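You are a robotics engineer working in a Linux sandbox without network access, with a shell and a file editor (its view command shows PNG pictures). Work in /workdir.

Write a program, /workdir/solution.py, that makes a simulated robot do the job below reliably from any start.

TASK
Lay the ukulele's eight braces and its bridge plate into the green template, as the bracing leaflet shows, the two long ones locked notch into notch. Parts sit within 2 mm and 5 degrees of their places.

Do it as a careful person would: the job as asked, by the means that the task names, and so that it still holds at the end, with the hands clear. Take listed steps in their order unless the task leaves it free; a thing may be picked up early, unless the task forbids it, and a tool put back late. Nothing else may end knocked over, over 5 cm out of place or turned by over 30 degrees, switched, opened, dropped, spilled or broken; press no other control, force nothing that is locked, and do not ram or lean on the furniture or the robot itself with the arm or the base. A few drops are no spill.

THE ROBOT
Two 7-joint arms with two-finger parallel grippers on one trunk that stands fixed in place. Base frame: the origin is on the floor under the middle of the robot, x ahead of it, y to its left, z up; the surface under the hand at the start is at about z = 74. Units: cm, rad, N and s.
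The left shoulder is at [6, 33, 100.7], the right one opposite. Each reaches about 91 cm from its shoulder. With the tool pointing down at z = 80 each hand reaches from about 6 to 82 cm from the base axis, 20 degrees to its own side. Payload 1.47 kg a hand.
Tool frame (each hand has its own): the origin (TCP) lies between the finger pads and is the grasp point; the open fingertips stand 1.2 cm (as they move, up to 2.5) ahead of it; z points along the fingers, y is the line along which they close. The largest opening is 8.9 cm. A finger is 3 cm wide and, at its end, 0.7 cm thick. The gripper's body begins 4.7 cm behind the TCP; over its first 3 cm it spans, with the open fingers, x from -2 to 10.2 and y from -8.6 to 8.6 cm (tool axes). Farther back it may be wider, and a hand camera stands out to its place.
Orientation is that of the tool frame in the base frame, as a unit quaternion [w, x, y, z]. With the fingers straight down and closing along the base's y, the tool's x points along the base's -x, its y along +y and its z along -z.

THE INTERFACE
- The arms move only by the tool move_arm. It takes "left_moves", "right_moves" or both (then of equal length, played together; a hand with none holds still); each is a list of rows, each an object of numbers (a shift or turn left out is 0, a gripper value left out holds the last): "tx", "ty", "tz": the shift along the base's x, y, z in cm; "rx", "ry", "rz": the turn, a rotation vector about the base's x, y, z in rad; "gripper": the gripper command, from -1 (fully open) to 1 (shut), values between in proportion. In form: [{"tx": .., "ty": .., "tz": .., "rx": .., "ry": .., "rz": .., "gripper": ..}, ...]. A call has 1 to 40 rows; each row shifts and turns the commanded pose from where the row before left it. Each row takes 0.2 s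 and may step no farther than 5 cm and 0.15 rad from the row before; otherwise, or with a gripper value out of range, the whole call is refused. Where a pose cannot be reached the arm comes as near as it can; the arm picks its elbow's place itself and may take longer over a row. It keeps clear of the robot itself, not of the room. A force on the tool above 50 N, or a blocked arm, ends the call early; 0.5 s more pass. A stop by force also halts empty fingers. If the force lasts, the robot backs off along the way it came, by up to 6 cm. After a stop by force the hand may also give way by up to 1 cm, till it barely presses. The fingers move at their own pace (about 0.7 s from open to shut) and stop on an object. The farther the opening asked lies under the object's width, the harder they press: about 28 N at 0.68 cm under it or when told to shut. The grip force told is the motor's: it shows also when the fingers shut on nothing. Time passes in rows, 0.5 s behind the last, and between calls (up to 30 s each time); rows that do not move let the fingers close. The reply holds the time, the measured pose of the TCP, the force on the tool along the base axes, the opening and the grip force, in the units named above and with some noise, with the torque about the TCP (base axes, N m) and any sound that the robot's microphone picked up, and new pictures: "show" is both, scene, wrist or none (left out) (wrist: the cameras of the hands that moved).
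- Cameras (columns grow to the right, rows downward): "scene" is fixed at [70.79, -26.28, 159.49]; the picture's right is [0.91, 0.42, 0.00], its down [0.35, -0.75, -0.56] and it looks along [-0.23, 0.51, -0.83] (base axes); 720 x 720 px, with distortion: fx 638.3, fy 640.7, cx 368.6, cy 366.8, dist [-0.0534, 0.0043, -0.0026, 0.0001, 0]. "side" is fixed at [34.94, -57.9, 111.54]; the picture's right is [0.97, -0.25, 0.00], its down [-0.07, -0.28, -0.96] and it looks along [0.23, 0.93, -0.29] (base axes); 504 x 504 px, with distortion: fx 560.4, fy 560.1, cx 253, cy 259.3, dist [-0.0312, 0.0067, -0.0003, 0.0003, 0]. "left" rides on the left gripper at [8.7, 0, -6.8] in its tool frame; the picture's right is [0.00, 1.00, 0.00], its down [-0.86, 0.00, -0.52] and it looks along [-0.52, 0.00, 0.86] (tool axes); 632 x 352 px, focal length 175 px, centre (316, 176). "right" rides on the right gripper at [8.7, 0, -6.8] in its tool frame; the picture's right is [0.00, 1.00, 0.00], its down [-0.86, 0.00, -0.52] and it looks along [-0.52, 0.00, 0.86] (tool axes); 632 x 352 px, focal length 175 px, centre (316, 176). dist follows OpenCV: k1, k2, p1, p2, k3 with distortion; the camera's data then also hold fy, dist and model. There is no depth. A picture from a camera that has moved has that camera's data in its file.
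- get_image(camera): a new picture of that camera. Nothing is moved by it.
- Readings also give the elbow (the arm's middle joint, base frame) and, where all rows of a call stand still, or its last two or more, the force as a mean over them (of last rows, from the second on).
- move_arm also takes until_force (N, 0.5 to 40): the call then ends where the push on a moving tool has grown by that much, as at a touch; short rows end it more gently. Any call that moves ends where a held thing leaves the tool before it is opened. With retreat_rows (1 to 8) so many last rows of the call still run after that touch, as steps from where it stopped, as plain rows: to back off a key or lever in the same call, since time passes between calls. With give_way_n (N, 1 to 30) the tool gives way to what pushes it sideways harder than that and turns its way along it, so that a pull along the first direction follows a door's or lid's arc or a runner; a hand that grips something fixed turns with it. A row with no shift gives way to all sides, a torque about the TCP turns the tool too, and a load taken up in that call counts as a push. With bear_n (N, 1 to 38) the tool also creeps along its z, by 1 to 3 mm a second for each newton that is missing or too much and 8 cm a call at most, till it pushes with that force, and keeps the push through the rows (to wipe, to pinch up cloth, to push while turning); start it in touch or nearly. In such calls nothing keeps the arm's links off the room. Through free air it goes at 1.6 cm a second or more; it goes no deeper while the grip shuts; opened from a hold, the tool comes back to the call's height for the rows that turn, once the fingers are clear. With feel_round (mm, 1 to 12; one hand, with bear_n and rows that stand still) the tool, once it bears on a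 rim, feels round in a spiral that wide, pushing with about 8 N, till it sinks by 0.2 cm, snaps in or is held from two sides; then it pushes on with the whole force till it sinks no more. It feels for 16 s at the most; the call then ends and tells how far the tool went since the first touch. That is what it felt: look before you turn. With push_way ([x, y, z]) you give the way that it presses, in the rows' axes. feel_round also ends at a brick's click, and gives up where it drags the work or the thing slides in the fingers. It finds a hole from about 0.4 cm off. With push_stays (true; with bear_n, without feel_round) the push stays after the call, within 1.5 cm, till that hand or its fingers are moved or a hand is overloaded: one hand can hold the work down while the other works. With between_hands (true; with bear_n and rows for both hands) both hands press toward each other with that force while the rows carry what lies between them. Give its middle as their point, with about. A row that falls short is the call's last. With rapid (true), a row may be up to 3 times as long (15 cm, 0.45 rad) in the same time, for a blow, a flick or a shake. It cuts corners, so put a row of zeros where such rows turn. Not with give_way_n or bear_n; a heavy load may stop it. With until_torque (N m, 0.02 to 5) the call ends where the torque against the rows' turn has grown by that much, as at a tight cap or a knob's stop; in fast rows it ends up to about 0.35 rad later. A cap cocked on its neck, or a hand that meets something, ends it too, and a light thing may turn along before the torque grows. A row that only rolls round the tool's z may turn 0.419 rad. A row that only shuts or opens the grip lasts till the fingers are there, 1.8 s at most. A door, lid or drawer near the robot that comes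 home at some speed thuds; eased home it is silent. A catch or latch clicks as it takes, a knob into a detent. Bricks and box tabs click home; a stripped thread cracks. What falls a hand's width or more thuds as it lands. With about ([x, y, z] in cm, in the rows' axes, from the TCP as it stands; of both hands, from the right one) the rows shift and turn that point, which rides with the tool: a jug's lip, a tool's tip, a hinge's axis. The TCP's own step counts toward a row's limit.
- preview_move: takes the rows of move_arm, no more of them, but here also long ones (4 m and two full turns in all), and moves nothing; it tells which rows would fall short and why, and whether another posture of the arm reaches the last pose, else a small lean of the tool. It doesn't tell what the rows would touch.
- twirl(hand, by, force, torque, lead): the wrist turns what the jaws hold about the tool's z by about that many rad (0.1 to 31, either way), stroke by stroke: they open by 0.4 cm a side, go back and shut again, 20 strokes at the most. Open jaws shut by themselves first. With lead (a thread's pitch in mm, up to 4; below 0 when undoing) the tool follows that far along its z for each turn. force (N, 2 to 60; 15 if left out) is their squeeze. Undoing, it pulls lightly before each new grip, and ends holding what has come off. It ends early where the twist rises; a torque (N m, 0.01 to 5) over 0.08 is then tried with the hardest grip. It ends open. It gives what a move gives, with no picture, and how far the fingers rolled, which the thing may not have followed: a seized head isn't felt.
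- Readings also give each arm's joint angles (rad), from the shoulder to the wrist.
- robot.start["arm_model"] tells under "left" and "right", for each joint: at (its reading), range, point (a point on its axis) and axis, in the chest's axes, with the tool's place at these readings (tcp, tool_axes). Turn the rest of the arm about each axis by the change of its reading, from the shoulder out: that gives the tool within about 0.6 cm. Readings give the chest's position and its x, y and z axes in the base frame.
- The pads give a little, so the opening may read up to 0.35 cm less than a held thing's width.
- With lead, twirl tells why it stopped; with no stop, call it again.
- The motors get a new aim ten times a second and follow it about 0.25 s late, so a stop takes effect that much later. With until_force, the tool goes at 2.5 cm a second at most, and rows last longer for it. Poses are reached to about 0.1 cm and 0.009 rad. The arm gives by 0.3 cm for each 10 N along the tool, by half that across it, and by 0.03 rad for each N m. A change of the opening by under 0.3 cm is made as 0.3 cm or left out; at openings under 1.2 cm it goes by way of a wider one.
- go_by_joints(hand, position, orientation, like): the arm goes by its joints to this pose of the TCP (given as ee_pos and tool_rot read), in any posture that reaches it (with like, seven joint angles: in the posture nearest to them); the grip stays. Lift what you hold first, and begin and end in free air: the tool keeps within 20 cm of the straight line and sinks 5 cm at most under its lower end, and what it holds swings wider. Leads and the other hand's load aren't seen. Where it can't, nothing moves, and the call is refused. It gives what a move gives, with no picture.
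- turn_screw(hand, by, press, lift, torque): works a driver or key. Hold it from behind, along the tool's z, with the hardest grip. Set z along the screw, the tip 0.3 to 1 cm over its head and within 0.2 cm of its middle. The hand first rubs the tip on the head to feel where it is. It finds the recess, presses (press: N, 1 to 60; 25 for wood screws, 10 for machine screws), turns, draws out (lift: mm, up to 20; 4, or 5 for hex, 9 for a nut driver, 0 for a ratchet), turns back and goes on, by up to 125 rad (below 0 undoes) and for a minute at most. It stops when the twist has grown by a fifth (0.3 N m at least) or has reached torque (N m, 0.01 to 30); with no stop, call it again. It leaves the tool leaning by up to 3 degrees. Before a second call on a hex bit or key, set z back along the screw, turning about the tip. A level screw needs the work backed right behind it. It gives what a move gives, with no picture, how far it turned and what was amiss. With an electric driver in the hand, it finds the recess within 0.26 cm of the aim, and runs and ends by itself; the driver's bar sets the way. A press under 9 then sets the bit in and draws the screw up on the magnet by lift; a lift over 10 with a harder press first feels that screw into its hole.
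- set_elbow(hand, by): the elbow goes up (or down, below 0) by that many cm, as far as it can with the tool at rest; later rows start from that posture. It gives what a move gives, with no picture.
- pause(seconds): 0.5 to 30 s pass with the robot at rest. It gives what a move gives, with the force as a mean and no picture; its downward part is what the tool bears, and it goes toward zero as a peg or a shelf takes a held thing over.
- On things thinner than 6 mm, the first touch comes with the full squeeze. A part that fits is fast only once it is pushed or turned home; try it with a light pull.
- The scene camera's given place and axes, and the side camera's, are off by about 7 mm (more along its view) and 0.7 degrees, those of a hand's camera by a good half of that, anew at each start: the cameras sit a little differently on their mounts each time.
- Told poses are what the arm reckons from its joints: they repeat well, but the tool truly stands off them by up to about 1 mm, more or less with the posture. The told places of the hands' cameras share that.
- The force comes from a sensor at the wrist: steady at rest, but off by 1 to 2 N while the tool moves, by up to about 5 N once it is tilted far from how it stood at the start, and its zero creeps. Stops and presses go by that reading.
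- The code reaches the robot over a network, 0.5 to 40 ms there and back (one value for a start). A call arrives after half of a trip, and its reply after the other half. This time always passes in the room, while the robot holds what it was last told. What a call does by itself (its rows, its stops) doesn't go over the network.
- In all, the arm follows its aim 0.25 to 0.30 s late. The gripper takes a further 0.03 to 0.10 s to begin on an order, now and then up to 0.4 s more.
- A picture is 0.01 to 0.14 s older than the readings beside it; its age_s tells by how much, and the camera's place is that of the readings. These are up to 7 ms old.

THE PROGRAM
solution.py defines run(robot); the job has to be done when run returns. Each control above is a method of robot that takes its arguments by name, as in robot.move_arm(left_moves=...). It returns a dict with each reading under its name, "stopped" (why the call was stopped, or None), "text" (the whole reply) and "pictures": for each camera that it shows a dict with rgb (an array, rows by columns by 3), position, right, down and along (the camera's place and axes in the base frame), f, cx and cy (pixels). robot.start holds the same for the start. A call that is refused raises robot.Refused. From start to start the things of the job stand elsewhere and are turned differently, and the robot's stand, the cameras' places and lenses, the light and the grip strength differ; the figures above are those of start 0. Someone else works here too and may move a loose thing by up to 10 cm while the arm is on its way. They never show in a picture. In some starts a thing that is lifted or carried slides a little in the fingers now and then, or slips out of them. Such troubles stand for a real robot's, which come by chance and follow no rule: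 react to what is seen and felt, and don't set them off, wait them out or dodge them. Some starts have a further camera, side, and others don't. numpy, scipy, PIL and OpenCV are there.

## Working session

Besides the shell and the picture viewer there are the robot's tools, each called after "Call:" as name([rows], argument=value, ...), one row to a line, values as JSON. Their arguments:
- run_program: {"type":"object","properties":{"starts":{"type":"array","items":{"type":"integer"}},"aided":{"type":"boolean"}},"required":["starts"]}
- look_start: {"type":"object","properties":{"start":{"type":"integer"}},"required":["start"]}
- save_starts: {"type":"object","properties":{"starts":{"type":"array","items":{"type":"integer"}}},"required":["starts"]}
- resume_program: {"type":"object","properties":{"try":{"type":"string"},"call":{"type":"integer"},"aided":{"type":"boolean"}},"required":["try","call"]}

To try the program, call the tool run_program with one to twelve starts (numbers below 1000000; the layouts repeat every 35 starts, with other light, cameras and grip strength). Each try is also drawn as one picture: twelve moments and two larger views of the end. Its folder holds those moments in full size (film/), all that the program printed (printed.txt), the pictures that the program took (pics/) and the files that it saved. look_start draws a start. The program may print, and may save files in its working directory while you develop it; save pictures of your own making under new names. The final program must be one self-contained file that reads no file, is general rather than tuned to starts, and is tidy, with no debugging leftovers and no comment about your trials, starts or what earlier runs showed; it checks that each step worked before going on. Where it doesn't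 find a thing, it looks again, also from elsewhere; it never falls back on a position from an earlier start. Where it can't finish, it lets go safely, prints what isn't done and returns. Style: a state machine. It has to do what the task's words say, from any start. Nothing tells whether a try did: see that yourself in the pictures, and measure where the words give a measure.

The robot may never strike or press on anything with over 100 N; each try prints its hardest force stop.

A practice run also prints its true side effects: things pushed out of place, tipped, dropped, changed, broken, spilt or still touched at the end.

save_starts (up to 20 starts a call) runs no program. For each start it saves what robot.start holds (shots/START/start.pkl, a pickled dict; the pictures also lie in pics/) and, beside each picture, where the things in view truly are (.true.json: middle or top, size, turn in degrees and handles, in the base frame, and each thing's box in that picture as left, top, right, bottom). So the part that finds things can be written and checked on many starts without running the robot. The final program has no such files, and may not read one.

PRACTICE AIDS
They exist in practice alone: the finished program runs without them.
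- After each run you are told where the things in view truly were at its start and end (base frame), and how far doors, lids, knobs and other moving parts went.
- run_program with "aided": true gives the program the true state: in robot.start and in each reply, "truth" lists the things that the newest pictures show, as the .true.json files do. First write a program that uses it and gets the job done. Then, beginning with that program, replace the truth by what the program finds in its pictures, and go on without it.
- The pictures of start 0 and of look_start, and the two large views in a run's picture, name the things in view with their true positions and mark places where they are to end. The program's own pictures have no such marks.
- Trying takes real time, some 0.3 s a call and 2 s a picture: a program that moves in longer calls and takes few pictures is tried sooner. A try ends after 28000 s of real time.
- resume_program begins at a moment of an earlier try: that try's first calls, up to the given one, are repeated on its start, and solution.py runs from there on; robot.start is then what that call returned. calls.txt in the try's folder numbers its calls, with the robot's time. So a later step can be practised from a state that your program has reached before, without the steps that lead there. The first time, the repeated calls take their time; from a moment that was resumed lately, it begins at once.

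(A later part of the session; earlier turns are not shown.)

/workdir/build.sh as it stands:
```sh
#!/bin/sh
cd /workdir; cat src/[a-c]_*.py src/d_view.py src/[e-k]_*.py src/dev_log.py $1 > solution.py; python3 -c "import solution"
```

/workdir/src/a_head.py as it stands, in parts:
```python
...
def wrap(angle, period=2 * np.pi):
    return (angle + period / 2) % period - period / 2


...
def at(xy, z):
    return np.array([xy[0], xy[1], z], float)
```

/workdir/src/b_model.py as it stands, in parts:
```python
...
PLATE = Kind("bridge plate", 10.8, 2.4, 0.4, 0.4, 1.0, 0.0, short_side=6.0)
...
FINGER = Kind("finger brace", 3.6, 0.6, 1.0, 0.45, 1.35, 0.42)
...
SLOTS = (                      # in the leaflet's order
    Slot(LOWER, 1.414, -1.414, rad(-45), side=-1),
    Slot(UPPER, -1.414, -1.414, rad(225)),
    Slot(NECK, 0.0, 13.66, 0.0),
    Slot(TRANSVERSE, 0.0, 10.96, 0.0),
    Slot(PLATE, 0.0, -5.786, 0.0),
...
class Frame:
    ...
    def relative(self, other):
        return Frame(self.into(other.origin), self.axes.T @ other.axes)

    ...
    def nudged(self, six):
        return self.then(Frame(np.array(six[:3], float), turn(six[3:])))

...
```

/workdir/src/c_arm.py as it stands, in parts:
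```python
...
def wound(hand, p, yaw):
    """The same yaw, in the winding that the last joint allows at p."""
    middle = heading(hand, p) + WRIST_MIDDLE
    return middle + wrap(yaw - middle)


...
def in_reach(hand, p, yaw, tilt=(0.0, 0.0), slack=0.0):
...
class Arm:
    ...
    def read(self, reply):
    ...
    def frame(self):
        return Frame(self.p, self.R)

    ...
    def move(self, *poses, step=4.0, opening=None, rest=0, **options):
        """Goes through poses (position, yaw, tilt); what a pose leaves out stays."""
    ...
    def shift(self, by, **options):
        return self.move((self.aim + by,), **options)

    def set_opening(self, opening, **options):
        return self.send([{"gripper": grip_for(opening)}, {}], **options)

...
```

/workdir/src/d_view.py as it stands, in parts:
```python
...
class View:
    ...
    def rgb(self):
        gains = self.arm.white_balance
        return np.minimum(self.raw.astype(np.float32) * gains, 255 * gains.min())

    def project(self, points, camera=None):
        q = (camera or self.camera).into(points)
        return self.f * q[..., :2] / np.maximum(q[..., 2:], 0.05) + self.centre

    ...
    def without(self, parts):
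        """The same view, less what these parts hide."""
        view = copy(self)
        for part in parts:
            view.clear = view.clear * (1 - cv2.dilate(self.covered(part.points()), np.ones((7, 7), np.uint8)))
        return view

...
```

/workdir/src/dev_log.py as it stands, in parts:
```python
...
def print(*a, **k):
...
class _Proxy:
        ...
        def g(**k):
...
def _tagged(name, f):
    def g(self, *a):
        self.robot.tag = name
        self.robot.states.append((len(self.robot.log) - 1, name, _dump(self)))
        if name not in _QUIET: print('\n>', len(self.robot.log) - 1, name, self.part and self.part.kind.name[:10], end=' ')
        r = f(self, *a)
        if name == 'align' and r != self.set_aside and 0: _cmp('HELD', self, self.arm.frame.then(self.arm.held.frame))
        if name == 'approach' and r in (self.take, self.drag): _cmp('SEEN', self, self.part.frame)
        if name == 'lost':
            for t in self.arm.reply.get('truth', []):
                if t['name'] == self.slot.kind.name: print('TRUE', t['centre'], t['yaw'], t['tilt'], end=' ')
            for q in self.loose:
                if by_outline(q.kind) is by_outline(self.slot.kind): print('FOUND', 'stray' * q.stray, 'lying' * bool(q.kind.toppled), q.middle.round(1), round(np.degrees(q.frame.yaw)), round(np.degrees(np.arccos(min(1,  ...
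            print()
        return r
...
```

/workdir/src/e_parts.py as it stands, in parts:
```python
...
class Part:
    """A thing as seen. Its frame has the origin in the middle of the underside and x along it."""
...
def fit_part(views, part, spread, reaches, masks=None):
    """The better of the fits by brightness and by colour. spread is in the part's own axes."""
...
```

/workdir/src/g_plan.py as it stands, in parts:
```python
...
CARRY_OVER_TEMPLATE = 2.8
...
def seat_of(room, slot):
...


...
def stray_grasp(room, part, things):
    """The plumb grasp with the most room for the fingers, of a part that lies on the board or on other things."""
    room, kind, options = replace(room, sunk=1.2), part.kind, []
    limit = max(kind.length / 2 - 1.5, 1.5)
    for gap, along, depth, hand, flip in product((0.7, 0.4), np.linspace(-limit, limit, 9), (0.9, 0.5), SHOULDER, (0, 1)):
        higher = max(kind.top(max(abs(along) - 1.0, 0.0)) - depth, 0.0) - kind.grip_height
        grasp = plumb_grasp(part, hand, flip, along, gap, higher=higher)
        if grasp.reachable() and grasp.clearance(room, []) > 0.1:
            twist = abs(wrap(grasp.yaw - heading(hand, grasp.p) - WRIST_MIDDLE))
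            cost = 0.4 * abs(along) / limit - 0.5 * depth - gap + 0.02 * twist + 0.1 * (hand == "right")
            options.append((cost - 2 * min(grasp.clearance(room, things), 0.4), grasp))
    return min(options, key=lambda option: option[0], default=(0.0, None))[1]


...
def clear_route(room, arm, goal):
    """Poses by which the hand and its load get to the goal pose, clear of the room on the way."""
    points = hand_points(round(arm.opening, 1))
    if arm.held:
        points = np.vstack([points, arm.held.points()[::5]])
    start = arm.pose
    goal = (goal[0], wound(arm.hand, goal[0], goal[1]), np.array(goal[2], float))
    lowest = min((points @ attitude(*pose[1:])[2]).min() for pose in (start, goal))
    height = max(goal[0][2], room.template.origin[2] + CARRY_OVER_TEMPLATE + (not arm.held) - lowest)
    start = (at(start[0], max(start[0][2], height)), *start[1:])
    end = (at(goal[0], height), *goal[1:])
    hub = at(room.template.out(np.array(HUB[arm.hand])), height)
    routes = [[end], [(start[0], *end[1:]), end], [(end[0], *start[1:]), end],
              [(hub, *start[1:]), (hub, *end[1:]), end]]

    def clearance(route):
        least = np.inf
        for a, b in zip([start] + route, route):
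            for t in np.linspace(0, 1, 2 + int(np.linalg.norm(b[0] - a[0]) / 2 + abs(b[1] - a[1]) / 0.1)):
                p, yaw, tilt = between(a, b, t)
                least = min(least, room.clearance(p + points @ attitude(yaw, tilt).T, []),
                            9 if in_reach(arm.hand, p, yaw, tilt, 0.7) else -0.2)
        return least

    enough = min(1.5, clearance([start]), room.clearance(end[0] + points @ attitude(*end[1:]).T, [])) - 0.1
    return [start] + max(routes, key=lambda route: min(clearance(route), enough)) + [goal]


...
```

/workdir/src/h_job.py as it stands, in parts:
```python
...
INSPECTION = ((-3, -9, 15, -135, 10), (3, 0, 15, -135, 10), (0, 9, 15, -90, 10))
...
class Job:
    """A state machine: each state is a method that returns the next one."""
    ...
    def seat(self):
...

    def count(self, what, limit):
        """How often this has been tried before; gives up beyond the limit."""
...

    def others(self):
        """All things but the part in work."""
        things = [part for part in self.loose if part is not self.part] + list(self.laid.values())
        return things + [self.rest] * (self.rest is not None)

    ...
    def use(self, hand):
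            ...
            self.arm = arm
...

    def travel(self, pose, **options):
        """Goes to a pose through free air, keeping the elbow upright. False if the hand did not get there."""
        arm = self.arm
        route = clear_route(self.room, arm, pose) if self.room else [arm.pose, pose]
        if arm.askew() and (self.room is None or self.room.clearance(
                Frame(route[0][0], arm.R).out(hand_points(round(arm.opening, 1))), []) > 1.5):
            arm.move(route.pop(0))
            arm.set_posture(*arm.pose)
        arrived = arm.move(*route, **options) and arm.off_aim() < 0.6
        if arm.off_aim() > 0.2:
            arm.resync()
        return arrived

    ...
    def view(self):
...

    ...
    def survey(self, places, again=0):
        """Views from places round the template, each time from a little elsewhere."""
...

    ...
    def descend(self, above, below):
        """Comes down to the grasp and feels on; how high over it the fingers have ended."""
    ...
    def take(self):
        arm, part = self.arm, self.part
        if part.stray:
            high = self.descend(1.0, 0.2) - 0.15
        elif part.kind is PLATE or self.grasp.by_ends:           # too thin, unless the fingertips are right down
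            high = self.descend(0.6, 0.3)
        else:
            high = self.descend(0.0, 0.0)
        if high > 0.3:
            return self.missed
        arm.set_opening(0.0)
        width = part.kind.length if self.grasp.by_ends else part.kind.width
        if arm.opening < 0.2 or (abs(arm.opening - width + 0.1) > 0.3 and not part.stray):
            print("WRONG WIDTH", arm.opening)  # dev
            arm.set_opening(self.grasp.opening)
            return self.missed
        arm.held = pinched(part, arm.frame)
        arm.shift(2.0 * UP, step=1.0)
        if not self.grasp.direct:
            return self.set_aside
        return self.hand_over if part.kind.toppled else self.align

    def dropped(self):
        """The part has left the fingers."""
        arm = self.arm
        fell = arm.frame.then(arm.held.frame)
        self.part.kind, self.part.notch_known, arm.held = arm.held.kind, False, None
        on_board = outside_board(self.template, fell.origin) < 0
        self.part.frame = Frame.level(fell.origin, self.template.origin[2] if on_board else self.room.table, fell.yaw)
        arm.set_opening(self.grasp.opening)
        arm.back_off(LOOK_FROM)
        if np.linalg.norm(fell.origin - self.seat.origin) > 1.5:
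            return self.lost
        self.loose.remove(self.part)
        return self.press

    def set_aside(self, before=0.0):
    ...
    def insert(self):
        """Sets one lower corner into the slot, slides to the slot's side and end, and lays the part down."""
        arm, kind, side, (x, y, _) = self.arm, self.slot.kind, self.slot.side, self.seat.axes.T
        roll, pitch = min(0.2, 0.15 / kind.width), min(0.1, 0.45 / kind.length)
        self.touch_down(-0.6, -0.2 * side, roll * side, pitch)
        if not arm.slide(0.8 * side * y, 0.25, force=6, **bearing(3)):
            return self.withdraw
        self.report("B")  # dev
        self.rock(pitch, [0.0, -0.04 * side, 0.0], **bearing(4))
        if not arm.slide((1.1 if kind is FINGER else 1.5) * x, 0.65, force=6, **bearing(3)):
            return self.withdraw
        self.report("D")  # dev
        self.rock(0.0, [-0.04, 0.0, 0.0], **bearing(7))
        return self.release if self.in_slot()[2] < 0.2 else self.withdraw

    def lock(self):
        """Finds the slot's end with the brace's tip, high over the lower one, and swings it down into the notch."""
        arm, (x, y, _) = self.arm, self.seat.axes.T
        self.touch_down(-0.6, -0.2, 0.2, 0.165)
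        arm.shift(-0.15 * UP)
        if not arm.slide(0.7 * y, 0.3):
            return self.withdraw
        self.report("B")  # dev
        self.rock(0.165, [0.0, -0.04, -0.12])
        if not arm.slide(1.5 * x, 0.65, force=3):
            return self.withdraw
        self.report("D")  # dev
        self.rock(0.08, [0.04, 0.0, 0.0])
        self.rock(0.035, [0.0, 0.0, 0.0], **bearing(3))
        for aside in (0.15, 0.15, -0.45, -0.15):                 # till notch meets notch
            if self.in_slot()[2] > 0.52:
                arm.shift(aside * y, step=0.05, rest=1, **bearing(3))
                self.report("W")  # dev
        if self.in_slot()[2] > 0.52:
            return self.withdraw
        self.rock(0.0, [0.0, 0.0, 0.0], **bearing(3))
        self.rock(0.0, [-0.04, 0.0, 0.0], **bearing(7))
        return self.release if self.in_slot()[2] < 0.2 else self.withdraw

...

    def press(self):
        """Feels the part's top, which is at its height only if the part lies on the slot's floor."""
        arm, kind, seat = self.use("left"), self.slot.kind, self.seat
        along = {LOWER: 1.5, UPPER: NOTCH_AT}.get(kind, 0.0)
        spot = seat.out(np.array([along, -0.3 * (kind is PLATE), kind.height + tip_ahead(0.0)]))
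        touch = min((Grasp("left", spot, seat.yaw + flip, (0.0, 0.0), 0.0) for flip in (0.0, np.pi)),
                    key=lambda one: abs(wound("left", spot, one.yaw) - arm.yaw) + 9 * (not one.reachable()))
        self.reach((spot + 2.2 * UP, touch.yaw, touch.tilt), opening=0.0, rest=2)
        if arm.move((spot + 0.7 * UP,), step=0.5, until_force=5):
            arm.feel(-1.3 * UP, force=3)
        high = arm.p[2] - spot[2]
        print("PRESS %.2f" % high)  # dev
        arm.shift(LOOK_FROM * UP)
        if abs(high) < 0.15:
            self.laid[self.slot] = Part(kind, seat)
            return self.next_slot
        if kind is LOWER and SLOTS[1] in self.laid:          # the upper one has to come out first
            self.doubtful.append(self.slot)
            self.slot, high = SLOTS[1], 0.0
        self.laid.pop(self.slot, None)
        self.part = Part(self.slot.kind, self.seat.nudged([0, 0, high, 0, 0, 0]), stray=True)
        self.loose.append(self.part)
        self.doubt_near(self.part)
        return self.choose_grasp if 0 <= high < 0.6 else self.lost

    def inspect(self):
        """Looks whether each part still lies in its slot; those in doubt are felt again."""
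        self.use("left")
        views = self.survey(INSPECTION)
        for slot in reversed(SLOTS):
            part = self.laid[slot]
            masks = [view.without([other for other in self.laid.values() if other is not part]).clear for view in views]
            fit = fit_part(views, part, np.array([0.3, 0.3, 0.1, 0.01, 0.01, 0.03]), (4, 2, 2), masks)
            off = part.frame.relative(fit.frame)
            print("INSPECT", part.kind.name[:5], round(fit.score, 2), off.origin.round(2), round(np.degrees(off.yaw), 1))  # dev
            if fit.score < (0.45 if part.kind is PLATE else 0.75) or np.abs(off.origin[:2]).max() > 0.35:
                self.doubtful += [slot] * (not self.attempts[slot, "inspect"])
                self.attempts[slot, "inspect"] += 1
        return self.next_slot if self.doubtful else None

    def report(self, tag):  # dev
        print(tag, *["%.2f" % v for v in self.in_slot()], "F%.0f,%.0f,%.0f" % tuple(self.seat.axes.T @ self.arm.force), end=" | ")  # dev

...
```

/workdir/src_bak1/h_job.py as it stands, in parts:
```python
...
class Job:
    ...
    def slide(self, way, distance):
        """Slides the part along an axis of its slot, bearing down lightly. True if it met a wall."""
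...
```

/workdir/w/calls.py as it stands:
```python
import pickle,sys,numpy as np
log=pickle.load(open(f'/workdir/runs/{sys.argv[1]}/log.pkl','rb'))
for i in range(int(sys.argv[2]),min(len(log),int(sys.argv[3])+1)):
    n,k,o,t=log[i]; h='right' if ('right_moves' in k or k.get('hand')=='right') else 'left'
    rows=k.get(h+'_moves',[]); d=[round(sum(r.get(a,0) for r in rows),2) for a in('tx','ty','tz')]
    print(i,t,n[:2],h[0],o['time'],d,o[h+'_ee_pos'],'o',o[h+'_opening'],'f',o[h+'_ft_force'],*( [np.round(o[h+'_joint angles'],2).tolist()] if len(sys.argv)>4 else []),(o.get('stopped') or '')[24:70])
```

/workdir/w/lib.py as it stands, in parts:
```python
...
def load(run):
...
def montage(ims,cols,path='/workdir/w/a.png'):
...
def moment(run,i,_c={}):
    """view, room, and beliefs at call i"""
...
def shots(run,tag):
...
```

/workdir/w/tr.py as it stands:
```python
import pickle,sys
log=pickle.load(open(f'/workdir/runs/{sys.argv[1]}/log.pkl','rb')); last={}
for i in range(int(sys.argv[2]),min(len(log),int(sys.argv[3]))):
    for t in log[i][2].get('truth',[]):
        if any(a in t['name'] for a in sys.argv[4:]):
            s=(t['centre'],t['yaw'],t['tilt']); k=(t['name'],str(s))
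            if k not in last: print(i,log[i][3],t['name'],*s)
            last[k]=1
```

```bash
cd /workdir && python3 w/calls.py 021_start13 232 249; python3 w/tr.py 021_start13 228 400 "bridge plate"; python3 w/calls.py 021_start13 356 372
```

```text
232 approach mo r 470.8 [-2.59, -46.79, 13.99] [41.93, -42.07, 95.01] o 3.58 f [-0.5, -0.1, 0.1] 
233 approach mo l 474.6 [-10.62, -39.56, -11.18] [45.1, 1.02, 80.83] o 3.58 f [0.2, -0.2, 0.7] 
234 take mo l 475.6 [-0.89, 3.8, -2.1] [44.18, 4.88, 78.8] o 3.58 f [0.2, -0.3, 0.7] 
235 take mo l 476.9 [0.0, 0.0, -1.8] [44.19, 4.85, 76.98] o 3.58 f [0.1, -0.3, 1.0] 
236 take mo l 479.0 [0.0, 0.0, -0.9] [44.23, 4.84, 76.35] o 3.58 f [-0.2, -0.4, 1.2] and): the force on the tool changed by as much
237 take mo l 480.2 [0, 0, 0] [44.27, 4.85, 76.42] o 2.4 f [1.0, -0.1, 2.5] 
238 take mo l 481.2 [0.0, 0.0, 2.0] [44.23, 4.84, 78.34] o 2.4 f [0.6, -0.2, 0.4] 
239 align mo l 485.4 [17.43, 19.97, 3.13] [61.61, 24.8, 81.49] o 2.4 f [0.1, -0.5, 0.7] 
240 lay_plate mo l 486.5 [-0.01, -0.55, -1.98] [61.58, 24.27, 79.47] o 0.0 f [0.2, -0.3, 0.5] and): the held thing left the tool; the comman
241 dropped mo l 487.9 [0, 0, 0] [61.57, 24.27, 79.47] o 3.58 f [0.3, -0.1, 0.6] 
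242 dropped mo l 488.8 [-0.03, 0.0, 4.5] [61.54, 24.27, 83.96] o 3.58 f [-0.5, -0.1, 0.5] 
243 press mo l 489.6 [0.0, 0.0, 0.0] [61.57, 24.26, 83.97] o 3.58 f [-0.1, -0.1, 0.8] 
244 press go l 490.7 [0, 0, 0] [61.55, 24.33, 84.0] o 3.58 f [0.0, -0.5, 0.5] 
245 press mo l 492.1 [0.23, 0.28, -3.17] [61.77, 24.56, 80.79] o 0.0 f [0.1, -0.1, 0.7] 
246 press mo l 493.2 [0.0, 0.0, -1.5] [61.76, 24.54, 79.26] o 0.0 f [0.4, -0.6, 1.0] 
247 press mo l 495.8 [0.0, 0.0, -1.3] [61.8, 24.55, 78.69] o 0.0 f [-0.1, 0.2, 1.4] hand): the force on the tool changed by as muc
248 press mo l 496.7 [0.0, 0.0, 4.5] [61.75, 24.54, 83.2] o 0.0 f [0.1, -0.4, 0.6] 
249 approach mo l 502.7 [-1.62, -18.28, -1.77] [60.17, 6.4, 81.26] o 1.79 f [0.3, -0.1, 0.8] 
228 set_aside bridge plate [44.4, 5.0, 75.1] 10.0 0
229 set_aside bridge plate [44.4, 4.9, 74.2] 10.0 0
237 take bridge plate [44.4, 4.9, 74.2] 9.0 0
238 take bridge plate [44.3, 4.9, 76.2] 9.0 0
239 align bridge plate [61.7, 24.9, 79.3] -91.0 0
240 lay_plate bridge plate [61.7, 24.0, 76.3] -91.0 14
241 dropped bridge plate [61.7, 24.1, 76.3] -91.0 13
247 press bridge plate [61.7, 23.9, 76.2] -91.0 5
248 press bridge plate [61.7, 24.0, 76.3] -90.0 14
249 approach bridge plate [61.7, 24.2, 76.3] -90.0 12
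360 press bridge plate [61.7, 24.1, 76.3] -90.0 14
367 take bridge plate [61.7, 24.3, 76.3] -90.0 12
368 take bridge plate [62.0, 24.9, 76.1] -90.0 0
369 take bridge plate [62.0, 25.0, 76.1] -90.0 0
356 inspect go l 703.7 [0, 0, 0] [59.59, 25.43, 82.99] o 0.0 f [0.1, -0.9, 0.2] 
357 inspect mo l 706.1 [2.22, 6.84, 0.0] [61.84, 32.34, 82.97] o 0.0 f [-0.2, -0.9, 0.1] 
358 press mo l 710.6 [-0.07, -7.7, -2.14] [61.86, 24.6, 80.87] o 0.0 f [0.1, -0.3, 0.3] 
359 press mo l 711.7 [0.0, 0.0, -1.5] [61.83, 24.57, 79.3] o 0.0 f [0.1, -0.4, 0.5] 
360 press mo l 714.2 [0.0, 0.0, -1.3] [61.79, 24.46, 78.93] o 0.0 f [-1.0, -1.9, 1.0] hand): the force on the tool changed by as muc
361 press mo l 715.2 [0.0, 0.0, 4.5] [61.83, 24.64, 83.15] o 0.0 f [-0.1, -0.4, 0.1] 
362 approach mo l 716.0 [0.0, 0.0, 0.0] [61.83, 24.62, 83.27] o 0.0 f [0.1, -0.3, 0.2] 
363 approach go l 717.3 [0, 0, 0] [61.74, 24.55, 83.48] o 0.0 f [-0.1, -0.7, 0.6] 
364 approach mo l 718.5 [0.0, 0.3, -0.42] [61.77, 24.87, 83.05] o 3.81 f [-0.2, -0.6, 0.7] 
365 take mo l 719.5 [0.0, 0.0, -2.1] [61.75, 24.83, 80.93] o 3.81 f [0.2, -0.5, 0.7] 
366 take mo l 720.7 [0.0, 0.0, -1.4] [61.75, 24.85, 79.51] o 3.81 f [0.0, -0.5, 0.6] 
367 take mo l 723.3 [0.0, 0.0, -1.2] [61.78, 24.85, 78.58] o 3.81 f [0.3, -0.5, 0.8] hand): the force on the tool changed by as muc
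368 take mo l 724.6 [0, 0, 0] [61.76, 24.9, 78.61] o 0.0 f [0.4, 0.1, 2.8] and): the held thing left the tool; the comman
369 take mo l 726.0 [0, 0, 0] [61.76, 24.9, 78.61] o 3.81 f [0.3, -0.7, 0.6] 
370 missed mo l 727.0 [0.02, -0.05, 4.4] [61.78, 24.89, 83.0] o 3.81 f [0.1, -0.2, 0.5] 
371 lost mo l 728.4 [0, 0, 0] [61.79, 24.88, 83.02] o 0.0 f [0.2, -0.1, 0.4] 
372 lost mo l 732.6 [0.0, 8.7, 7.49] [61.84, 33.55, 90.52] o 0.0 f [0.6, -0.5, 0.5] 
```

```bash
cd /workdir && python3 w/calls.py 021_start15 28 50 j | cut -c1-170; python3 - <<'E'
import pickle,glob,numpy as np
log=pickle.load(open('/workdir/runs/021_start15/log.pkl','rb'))
for i in (34,35,36,37,38,44,47,48,49,50): print(i,log[i][2]['left_elbow'])
import re
S={}
for f in glob.glob('/workdir/runs/02[01]_*/dev.txt')+glob.glob('/workdir/runs/017_*/dev.txt'):
    for m in re.finditer(r'INSPECT (.{5}) ([\d.]+) \[([^\]]*)\] ([-\d.]+)',open(f).read()):
        S.setdefault(m[1],[]).append([float(m[2]),*map(float,m[3].split()),float(m[4])])
np.set_printoptions(precision=2,suppress=True)
for k,v in S.items(): v=np.array(v); print(k,len(v),'min',v.min(0),'max',v.max(0))
E
```

```text
28 measure_right_camera go r 63.9 [0, 0, 0] [70.54, -6.4, 88.93] o 0.0 f [0.5, 0.1, 0.0] [0.4, 0.62, -0.0, 1.52, -0.02, 0.65, 0.06] 
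29 measure_right_camera mo r 67.0 [-18.5, -1.85, 0.0] [51.98, -8.27, 88.93] o 0.0 f [-0.1, 0.0, 0.2] [-0.04, 0.2, 0.45, 2.11, 0.35, 0.74, -1.43] 
30 find_notch mo r 68.4 [0.0, 0.0, 6.09] [52.05, -8.33, 94.94] o 0.0 f [0.1, 0.1, -0.2] [-0.05, 0.11, 0.44, 2.03, 0.35, 0.9, -1.39] 
31 find_notch go r 69.5 [0, 0, 0] [52.08, -8.29, 94.97] o 0.0 f [0.0, 0.3, -0.1] [0.11, 0.11, 0.28, 2.03, 0.38, 0.91, -1.41] 
32 find_notch mo r 72.0 [-10.03, -33.74, 0.0] [42.02, -42.06, 94.96] o 0.0 f [0.5, -0.5, 0.0] [-0.11, -0.31, -0.13, 2.41, -0.04, 1.04, -1.78] 
33 find_notch mo l 76.8 [-3.17, 11.76, -10.03] [52.77, 47.31, 81.9] o 0.0 f [0.3, -0.4, 0.2] [-0.27, 0.28, -0.02, 2.15, 0.01, 0.72, -0.83] 
34 find_notch mo l 82.5 [16.08, -0.59, -3.16] [68.98, 46.66, 78.74] o 0.0 f [1.0, -1.4, 1.8] [0.36, 1.11, -0.59, 1.15, -0.24, 1.22, 1.95] 
35 approach mo l 83.5 [0.0, 0.0, 4.05] [68.98, 46.62, 82.73] o 0.0 f [1.2, -1.5, 1.3] [0.38, 1.04, -0.61, 1.16, -0.25, 1.26, 1.92] 
36 approach go l 84.8 [0, 0, 0] [68.99, 46.78, 82.91] o 0.0 f [1.1, -1.6, 1.6] [0.09, 0.96, -0.09, 1.13, -0.69, 1.38, 2.11] 
37 approach mo l 88.8 [-5.55, 11.32, -1.31] [63.36, 57.98, 81.57] o 1.89 f [0.1, -0.6, 0.3] [-0.74, 0.74, 0.44, 1.5, -0.35, 0.98, -0.0] 
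38 take mo l 89.9 [-0.14, 0.1, -2.1] [63.29, 58.09, 81.0] o 1.89 f [-0.2, -0.5, 0.6] [-0.74, 0.74, 0.44, 1.51, -0.35, 0.96, -0.0] and): the arm was blocked; the commanded
39 take mo l 91.0 [-0.04, 0.08, -3.95] [63.29, 58.06, 80.4] o 1.89 f [0.2, 0.1, 0.8] [-0.74, 0.75, 0.43, 1.51, -0.36, 0.95, 0.0] and): the arm was blocked; the commanded 
40 missed mo l 91.8 [-0.04, 0.11, 1.15] [63.29, 58.15, 81.62] o 1.89 f [0.2, -1.0, 0.1] [-0.74, 0.73, 0.44, 1.51, -0.35, 0.97, -0.01] 
41 lost mo l 93.2 [0, 0, 0] [63.28, 58.15, 81.61] o 0.0 f [0.3, -0.4, 0.0] [-0.74, 0.73, 0.44, 1.51, -0.35, 0.97, -0.01] 
42 lost mo l 98.0 [5.19, -7.8, 7.42] [68.48, 50.38, 89.03] o 0.0 f [-0.1, 0.2, 0.7] [-0.38, 0.7, 0.16, 1.28, -0.11, 1.17, 1.62] 
43 find_notch mo l 100.8 [0.38, -3.76, -9.16] [68.87, 46.63, 79.8] o 0.0 f [1.0, -1.8, 1.9] [0.1, 1.0, -0.12, 1.15, -0.67, 1.32, 2.14] 
44 approach mo l 105.0 [-3.45, 11.9, 1.73] [65.44, 58.05, 81.86] o 1.47 f [0.1, -0.4, 0.2] [-0.69, 0.8, 0.42, 1.37, -0.34, 1.04, -0.02] hand): the arm was blocked; the co
45 approach mo l 105.8 [0.01, 0.0, 2.0] [65.5, 58.18, 83.94] o 1.47 f [-0.2, 0.1, 0.2] [-0.69, 0.78, 0.42, 1.35, -0.33, 1.08, -0.02] 
46 approach mo l 108.8 [-13.42, -32.6, 5.42] [52.1, 25.52, 89.36] o 1.47 f [0.0, 0.4, 0.5] [-0.51, 0.1, 0.69, 2.18, -0.09, 0.88, 0.42] 
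47 approach go l 110.4 [0, 0, 0] [52.0, 25.44, 89.33] o 1.47 f [0.1, 0.0, 0.4] [0.14, 0.08, 0.03, 2.17, -0.0, 0.89, 0.36] 
48 approach mo l 113.6 [13.33, 33.07, -7.74] [65.31, 58.55, 81.55] o 1.47 f [0.2, 0.0, 0.4] [-0.32, 0.77, -0.13, 1.38, 0.1, 1.0, -0.26] 
49 take mo l 114.7 [0.03, 0.03, -2.1] [65.32, 58.55, 79.38] o 1.47 f [-0.3, 0.0, 0.5] [-0.32, 0.8, -0.12, 1.39, 0.1, 0.96, -0.26] 
50 take mo l 116.3 [0.0, 0.0, -2.4] [65.36, 58.56, 76.99] o 1.47 f [0.3, 0.0, 0.5] [-0.32, 0.84, -0.12, 1.4, 0.11, 0.92, -0.27] 
34 [33.4, 25.7, 109.7]
35 [32.7, 25.61, 111.71]
36 [32.9, 31.19, 113.2]
37 [24.6, 47.11, 119.21]
38 [24.69, 47.23, 119.01]
44 [26.1, 46.91, 117.59]
47 [13.5, 31.79, 129.5]
48 [28.69, 41.11, 118.21]
49 [29.19, 41.3, 117.39]
50 [29.79, 41.61, 116.39]
finge 24 min [ 0.97 -0.02 -0.11 -0.08 -0.4 ] max [1.   0.11 0.09 0.13 1.  ]
short 12 min [ 1.   -0.17 -0.09 -0.16 -0.2 ] max [1.   0.18 0.03 0.07 0.3 ]
long  12 min [ 0.98 -0.18 -0.11 -0.15 -0.3 ] max [1.   0.17 0.   0.05 0.1 ]
bridg 12 min [ 0.08 -0.15 -0.05 -0.04 -0.1 ] max [0.94 0.51 0.04 0.28 0.3 ]
trans 12 min [ 0.99  0.03  0.02 -0.12 -0.2 ] max [1.   0.11 0.11 0.06 0.2 ]
neck  12 min [ 0.97  0.05 -0.   -0.12 -0.2 ] max [0.99 0.13 0.08 0.06 0.4 ]
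upper 12 min [ 0.96  0.01 -0.1  -0.22 -0.2 ] max [1.   0.11 0.08 0.23 0.2 ]
lower 12 min [ 0.91 -0.05 -0.14  0.01 -0.1 ] max [ 1.    0.1  -0.02  0.17  0.2 ]
```

```bash
cd /workdir && cat > w/t1.py <<'E'
exec(open('/workdir/w/lib.py').read())
ims=[]
for run in ('021_start8','021_start9','021_start10'):
    for i in shots(run,'inspect')[:2]:
        m=moment(run,i); p=Part(PLATE,seat_of(m.room,SLOTS[4])); q=m.view.project(p.frame.origin).astype(int)
        im=m.view.rgb[max(q[1]-60,0):q[1]+60,max(q[0]-75,0):q[0]+75]
        ims.append(cv2.resize(np.clip(im*1.6,0,255),None,fx=3,fy=3,interpolation=cv2.INTER_CUBIC))
montage(ims,2)
E
python3 w/t1.py
```

```text
(no output)
```

View /workdir/w/a.png

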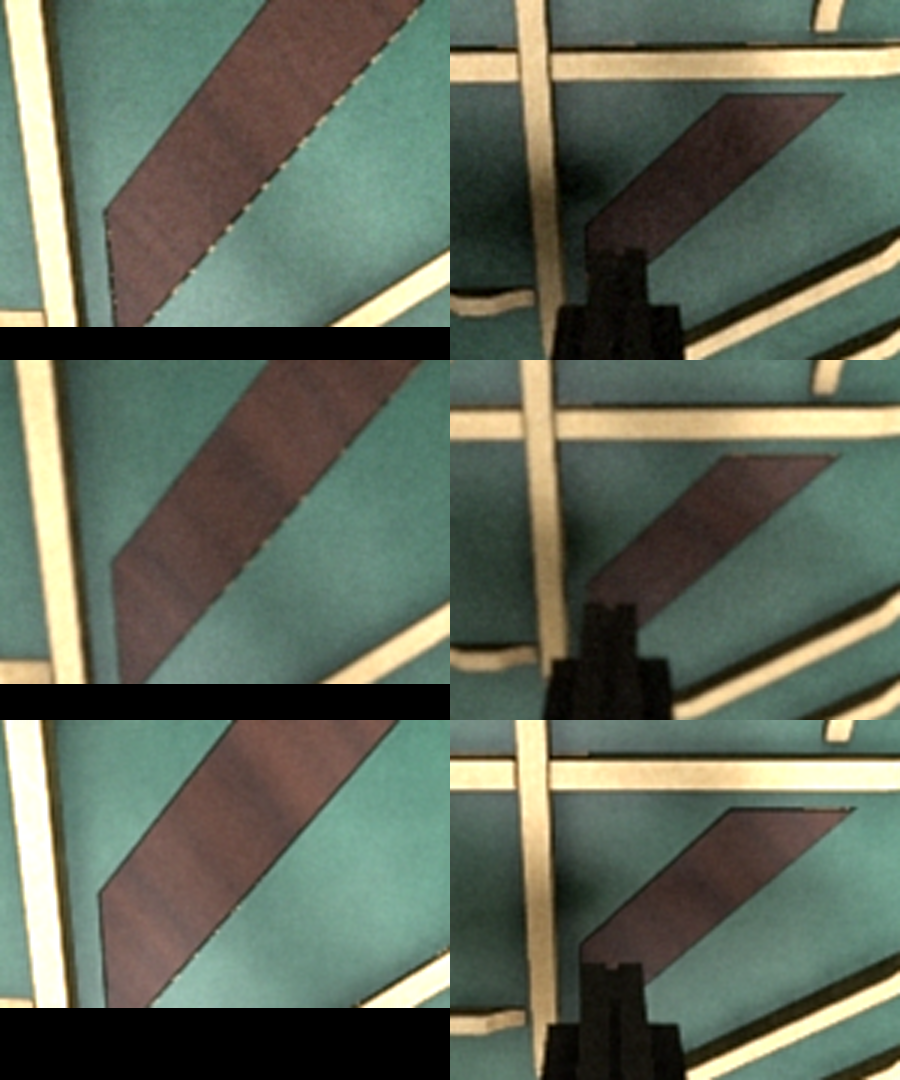

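```bash
cd /workdir && python3 - <<'E'
import pickle,glob
for r in ('021_start13','021_start8'):
    log=pickle.load(open(f'/workdir/runs/{r}/log.pkl','rb'))
    S={}
    for l in log:
        for t in l[2].get('truth',[]): S.setdefault(t['name'],set()).add(str((t.get('centre'),t.get('yaw'))))
    print({k:len(v) for k,v in S.items()})
print([t for t in log[0][2]['truth'] if 'brace' not in t['name'] and 'bar' not in t['name']])
E
cat runs/021_start13/printed.txt | tail -20
```

```text
{'lower cross brace': 30, 'upper cross brace': 42, 'transverse bar': 12, 'neck brace': 17, 'long tone bar': 13, 'short tone bar': 14, 'finger brace': 33, 'bridge plate': 18, 'white plug': 2, 'yellow plug': 2, 'white lead': 1, 'yellow lead': 1, 'bracing leaflet': 1, 'plate rest': 2}
{'lower cross brace': 13, 'upper cross brace': 13, 'transverse bar': 11, 'neck brace': 14, 'long tone bar': 13, 'short tone bar': 13, 'finger brace': 29, 'bridge plate': 14, 'white plug': 2, 'plate rest': 2, 'white lead': 1, 'yellow plug': 2, 'yellow lead': 1, 'bracing leaflet': 1}
[{'name': 'bridge plate', 'centre': [64.4, -9.4, 75.0], 'size': [2.4, 10.8, 0.4], 'yaw': -22.0, 'tilt': 0, 'foot_top_z': [74.8, 75.2]}, {'name': 'white plug', 'centre': [52.0, -18.4, 74.5], 'size': [1.0, 1.0, 4.7], 'yaw': 90.0, 'tilt': 90, 'foot_top_z': [74.0, 75.0]}, {'name': 'plate rest', 'centre': [64.4, -9.4, 74.4], 'size': [5.4, 4.0, 0.8], 'yaw': -112.0, 'tilt': 0, 'foot_top_z': [74.0, 74.8]}, {'name': 'white plug', 'centre': [52.0, -22.6, 74.5], 'size': [1.0, 1.0, 4.7], 'yaw': 90.0, 'tilt': 90, 'foot_top_z': [74.0, 75.0]}, {'name': 'white lead', 'centre': [62.0, -20.5, 74.2], 'corners': [[54.1, -18.4, 74.5], [54.1, -22.6, 74.5], [68.4, -21.8, 74.2], [68.7, -18.9, 74.2]], 'top_z': 74.5}, {'name': 'yellow plug', 'centre': [48.9, -32.0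, 74.5], 'size': [1.0, 1.0, 4.7], 'yaw': 0.0, 'tilt': 90, 'foot_top_z': [74.0, 75.0]}, {'name': 'yellow plug', 'centre': [53.1, -32.0, 74.5], 'size': [1.0, 1.0, 4.7], 'yaw': 0.0, 'tilt': 90, 'foot_top_z': [74.0, 75.0]}]
Not done: could not keep track of the bridge plate. Not laid: bridge plate
```

```bash
cd /workdir && rm -rf src_bak3 && cp -r src src_bak3 && python3 - <<'E'
import re
def sub(f,a,b):
    s=open(f).read(); assert s.count(a)==1,(f,a,s.count(a)); open(f,'w').write(s.replace(a,b))
H='src/h_job.py'; G='src/g_plan.py'
# slides and pitch
sub(H,"min(0.1, 0.45 / kind.length)","np.clip(0.45 / kind.length, 0.035, 0.1)")
sub(H,"arm.slide(0.8 * side * y, 0.25,","arm.slide(1.0 * side * y, 0.25,")
sub(H,"arm.slide((1.1 if kind is FINGER else 1.5) * x, 0.65,","arm.slide((1.3 if kind is FINGER else 1.5) * x, 0.65,")
sub(H,"arm.slide(0.7 * y, 0.3)","arm.slide(1.1 * y, 0.3)")
# turning away from the wall
sub(H,'''        arm = self.arm
        route = clear_route(self.room, arm, pose) if self.room else [arm.pose, pose]
''','''        arm, (p, yaw, tilt) = self.arm, pose
        if self.room and p[1] > self.room.wall - 18 and abs(wound(arm.hand, p, yaw) - arm.yaw) > 0.6:
            x, _, z = self.template.origin                       # a long turn swings the elbow out: not by the wall
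            stop = np.array([min(p[0], x - 4), self.room.wall - 24, z + 12])
            if in_reach(arm.hand, stop, yaw, tilt):
                self.travel((stop, yaw, tilt))
        route = clear_route(self.room, arm, pose) if self.room else [arm.pose, pose]
''')
sub(G,'''    height = max(goal[0][2], room.template.origin[2] + CARRY_OVER_TEMPLATE + (not arm.held) - lowest)
    start = (at(start[0], max(start[0][2], height)), *start[1:])
''','''    least_height = room.template.origin[2] + CARRY_OVER_TEMPLATE + (not arm.held) - lowest
    height = max(goal[0][2], least_height)
    lift = height if in_reach(arm.hand, at(start[0], height), *start[1:]) else least_height
    start = (at(start[0], max(start[0][2], lift)), *start[1:])
''')
sub(G,'''    for gap, along, depth, hand, flip in product((0.7, 0.4), np.linspace''','''    gaps = (1.2, 0.7, 0.4) if kind is PLATE else (0.7, 0.4)
    for gap, along, depth, hand, flip in product(gaps, np.linspace''')
# take: plate that the fingers find flush
sub(H,"self.descend(1.0, 0.2) - 0.15","self.descend(1.0, 0.2) - 0.2")
sub(H,'''        width = part.kind.length if self.grasp.by_ends else part.kind.width
        if arm.opening < 0.2 or''','''        width = part.kind.length if self.grasp.by_ends else part.kind.width
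        if arm.opening < 0.2 and part.kind is PLATE and self.over_slot(part.frame):      # it lies flush
            return self.release
        if arm.opening < 0.2 or''')
sub(H,'''    def others(self):''','''    def over_slot(self, frame):
        off = self.seat.relative(frame)
        return np.linalg.norm(off.origin[:2]) < 1.5 and abs(wrap(off.yaw, np.pi)) < 0.3

    def others(self):''')
sub(H,'''        if np.linalg.norm(fell.origin - self.seat.origin) > 1.5:
            return self.lost
        self.loose.remove(self.part)
        return self.press
''','''        if not self.over_slot(fell):
            return self.lost
        self.loose.remove(self.part)
        return partial(self.press, suspect=True)
''')
sub(H,'''    def press(self):
        """Feels the part's top, which is at its height only if the part lies on the slot's floor."""''','''    def press(self, suspect=False):
        """Feels whether the part's top is at its height. If not, or if it is suspect, it is to be laid afresh."""''')
sub(H,"        if abs(high) < 0.15:\n","        if abs(high) < 0.15 and not suspect:\n")
sub(H,"self.seat.nudged([0, 0, high, 0, 0, 0]), stray=True)","self.seat.nudged([0, 0, max(high, 0.0), 0, 0, 0]), stray=True)")
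sub(H,"if 0 <= high < 0.6 else","if -0.15 < high < 0.6 else")
s=open(H).read(); a=s.index("    def inspect(self)"); b=s.index("    def report(")
s=s[:a]+'''    def inspect(self, suspects=()):
        """Looks whether each part lies in its slot. One that twice seems not to is laid afresh."""
        self.use("left")
        views = self.survey(INSPECTION, self.count("confirm that all parts lie in their slots", 8) % 2)
        wrong = [slot for slot in reversed(SLOTS) if not lies_so(views, self.laid[slot], self.laid.values())]
        self.slot = next((slot for slot in wrong if slot in suspects), None)
        if self.slot:
            self.count("seat the " + self.slot.kind.name, 2)
            return partial(self.press, suspect=True)
        return partial(self.inspect, wrong) if wrong else None

'''+s[b:]
open(H,'w').write(s)
open('src/e_parts.py','a').write('''
def lies_so(views, part, things):
    """Whether the views bear out a part's place among the things."""
    masks = [view.without([thing for thing in things if thing is not part]).clear for view in views]
    fit = fit_part(views, part, np.array([0.3, 0.3, 0.1, 0.01, 0.01, 0.03]), (4, 2, 2), masks)
    off = part.frame.relative(fit.frame)
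    print("INSPECT", part.kind.name[:5], round(fit.score, 2), off.origin.round(2), round(np.degrees(off.yaw), 1))  # dev
    return fit.score > (0.45 if part.kind is PLATE else 0.75) and np.abs(off.origin[:2]).max() < 0.3

''')
sub('src/dev_log.py',"    def g(self, *a):\n        self.robot.tag","    def g(self, *a, **kw):\n        self.robot.tag")
sub('src/dev_log.py',"r = f(self, *a)","r = f(self, *a, **kw)")
E
cat > src/x_drop.py <<'E'
# experiment: let parts go over the template at chosen places
import random as _rnd
_done = set()
_al = Job.align
def _align(self):
    r = _al(self)
    if self.slot in _done or r == self.set_aside: return r
    if not _done: _rnd.seed(int(self.template.origin[0] * 1e4))
    _done.add(self.slot)
    if _rnd.random() > _SHARE: return r
    mode = _rnd.choice(['low', 'high', 'off', 'off'])
    arm = self.arm
    if mode == 'off':
        d = np.array([_rnd.uniform(-7, 3), _rnd.uniform(-6, 6), 0]); arm.move((arm.aim + d, arm.yaw + _rnd.uniform(-.6, .6)))
    else:
        d = self.seat.axes @ np.array([-0.6, -0.2, -1.7]) if mode == 'low' else np.zeros(3); arm.shift(d)
    held, arm.held = arm.held, None
    arm.set_opening(held.kind.width + 1.0); arm.held = held
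    print('\nINJECT', mode, d.round(1), [(t['centre'], t['yaw'], t['tilt']) for t in arm.reply.get('truth', []) if t['name'] == held.kind.name])
    raise Slipped
Job.align = _align
_SHARE = 0.5
E
./build.sh src/x_drop.py
```

```text
(no output)
```

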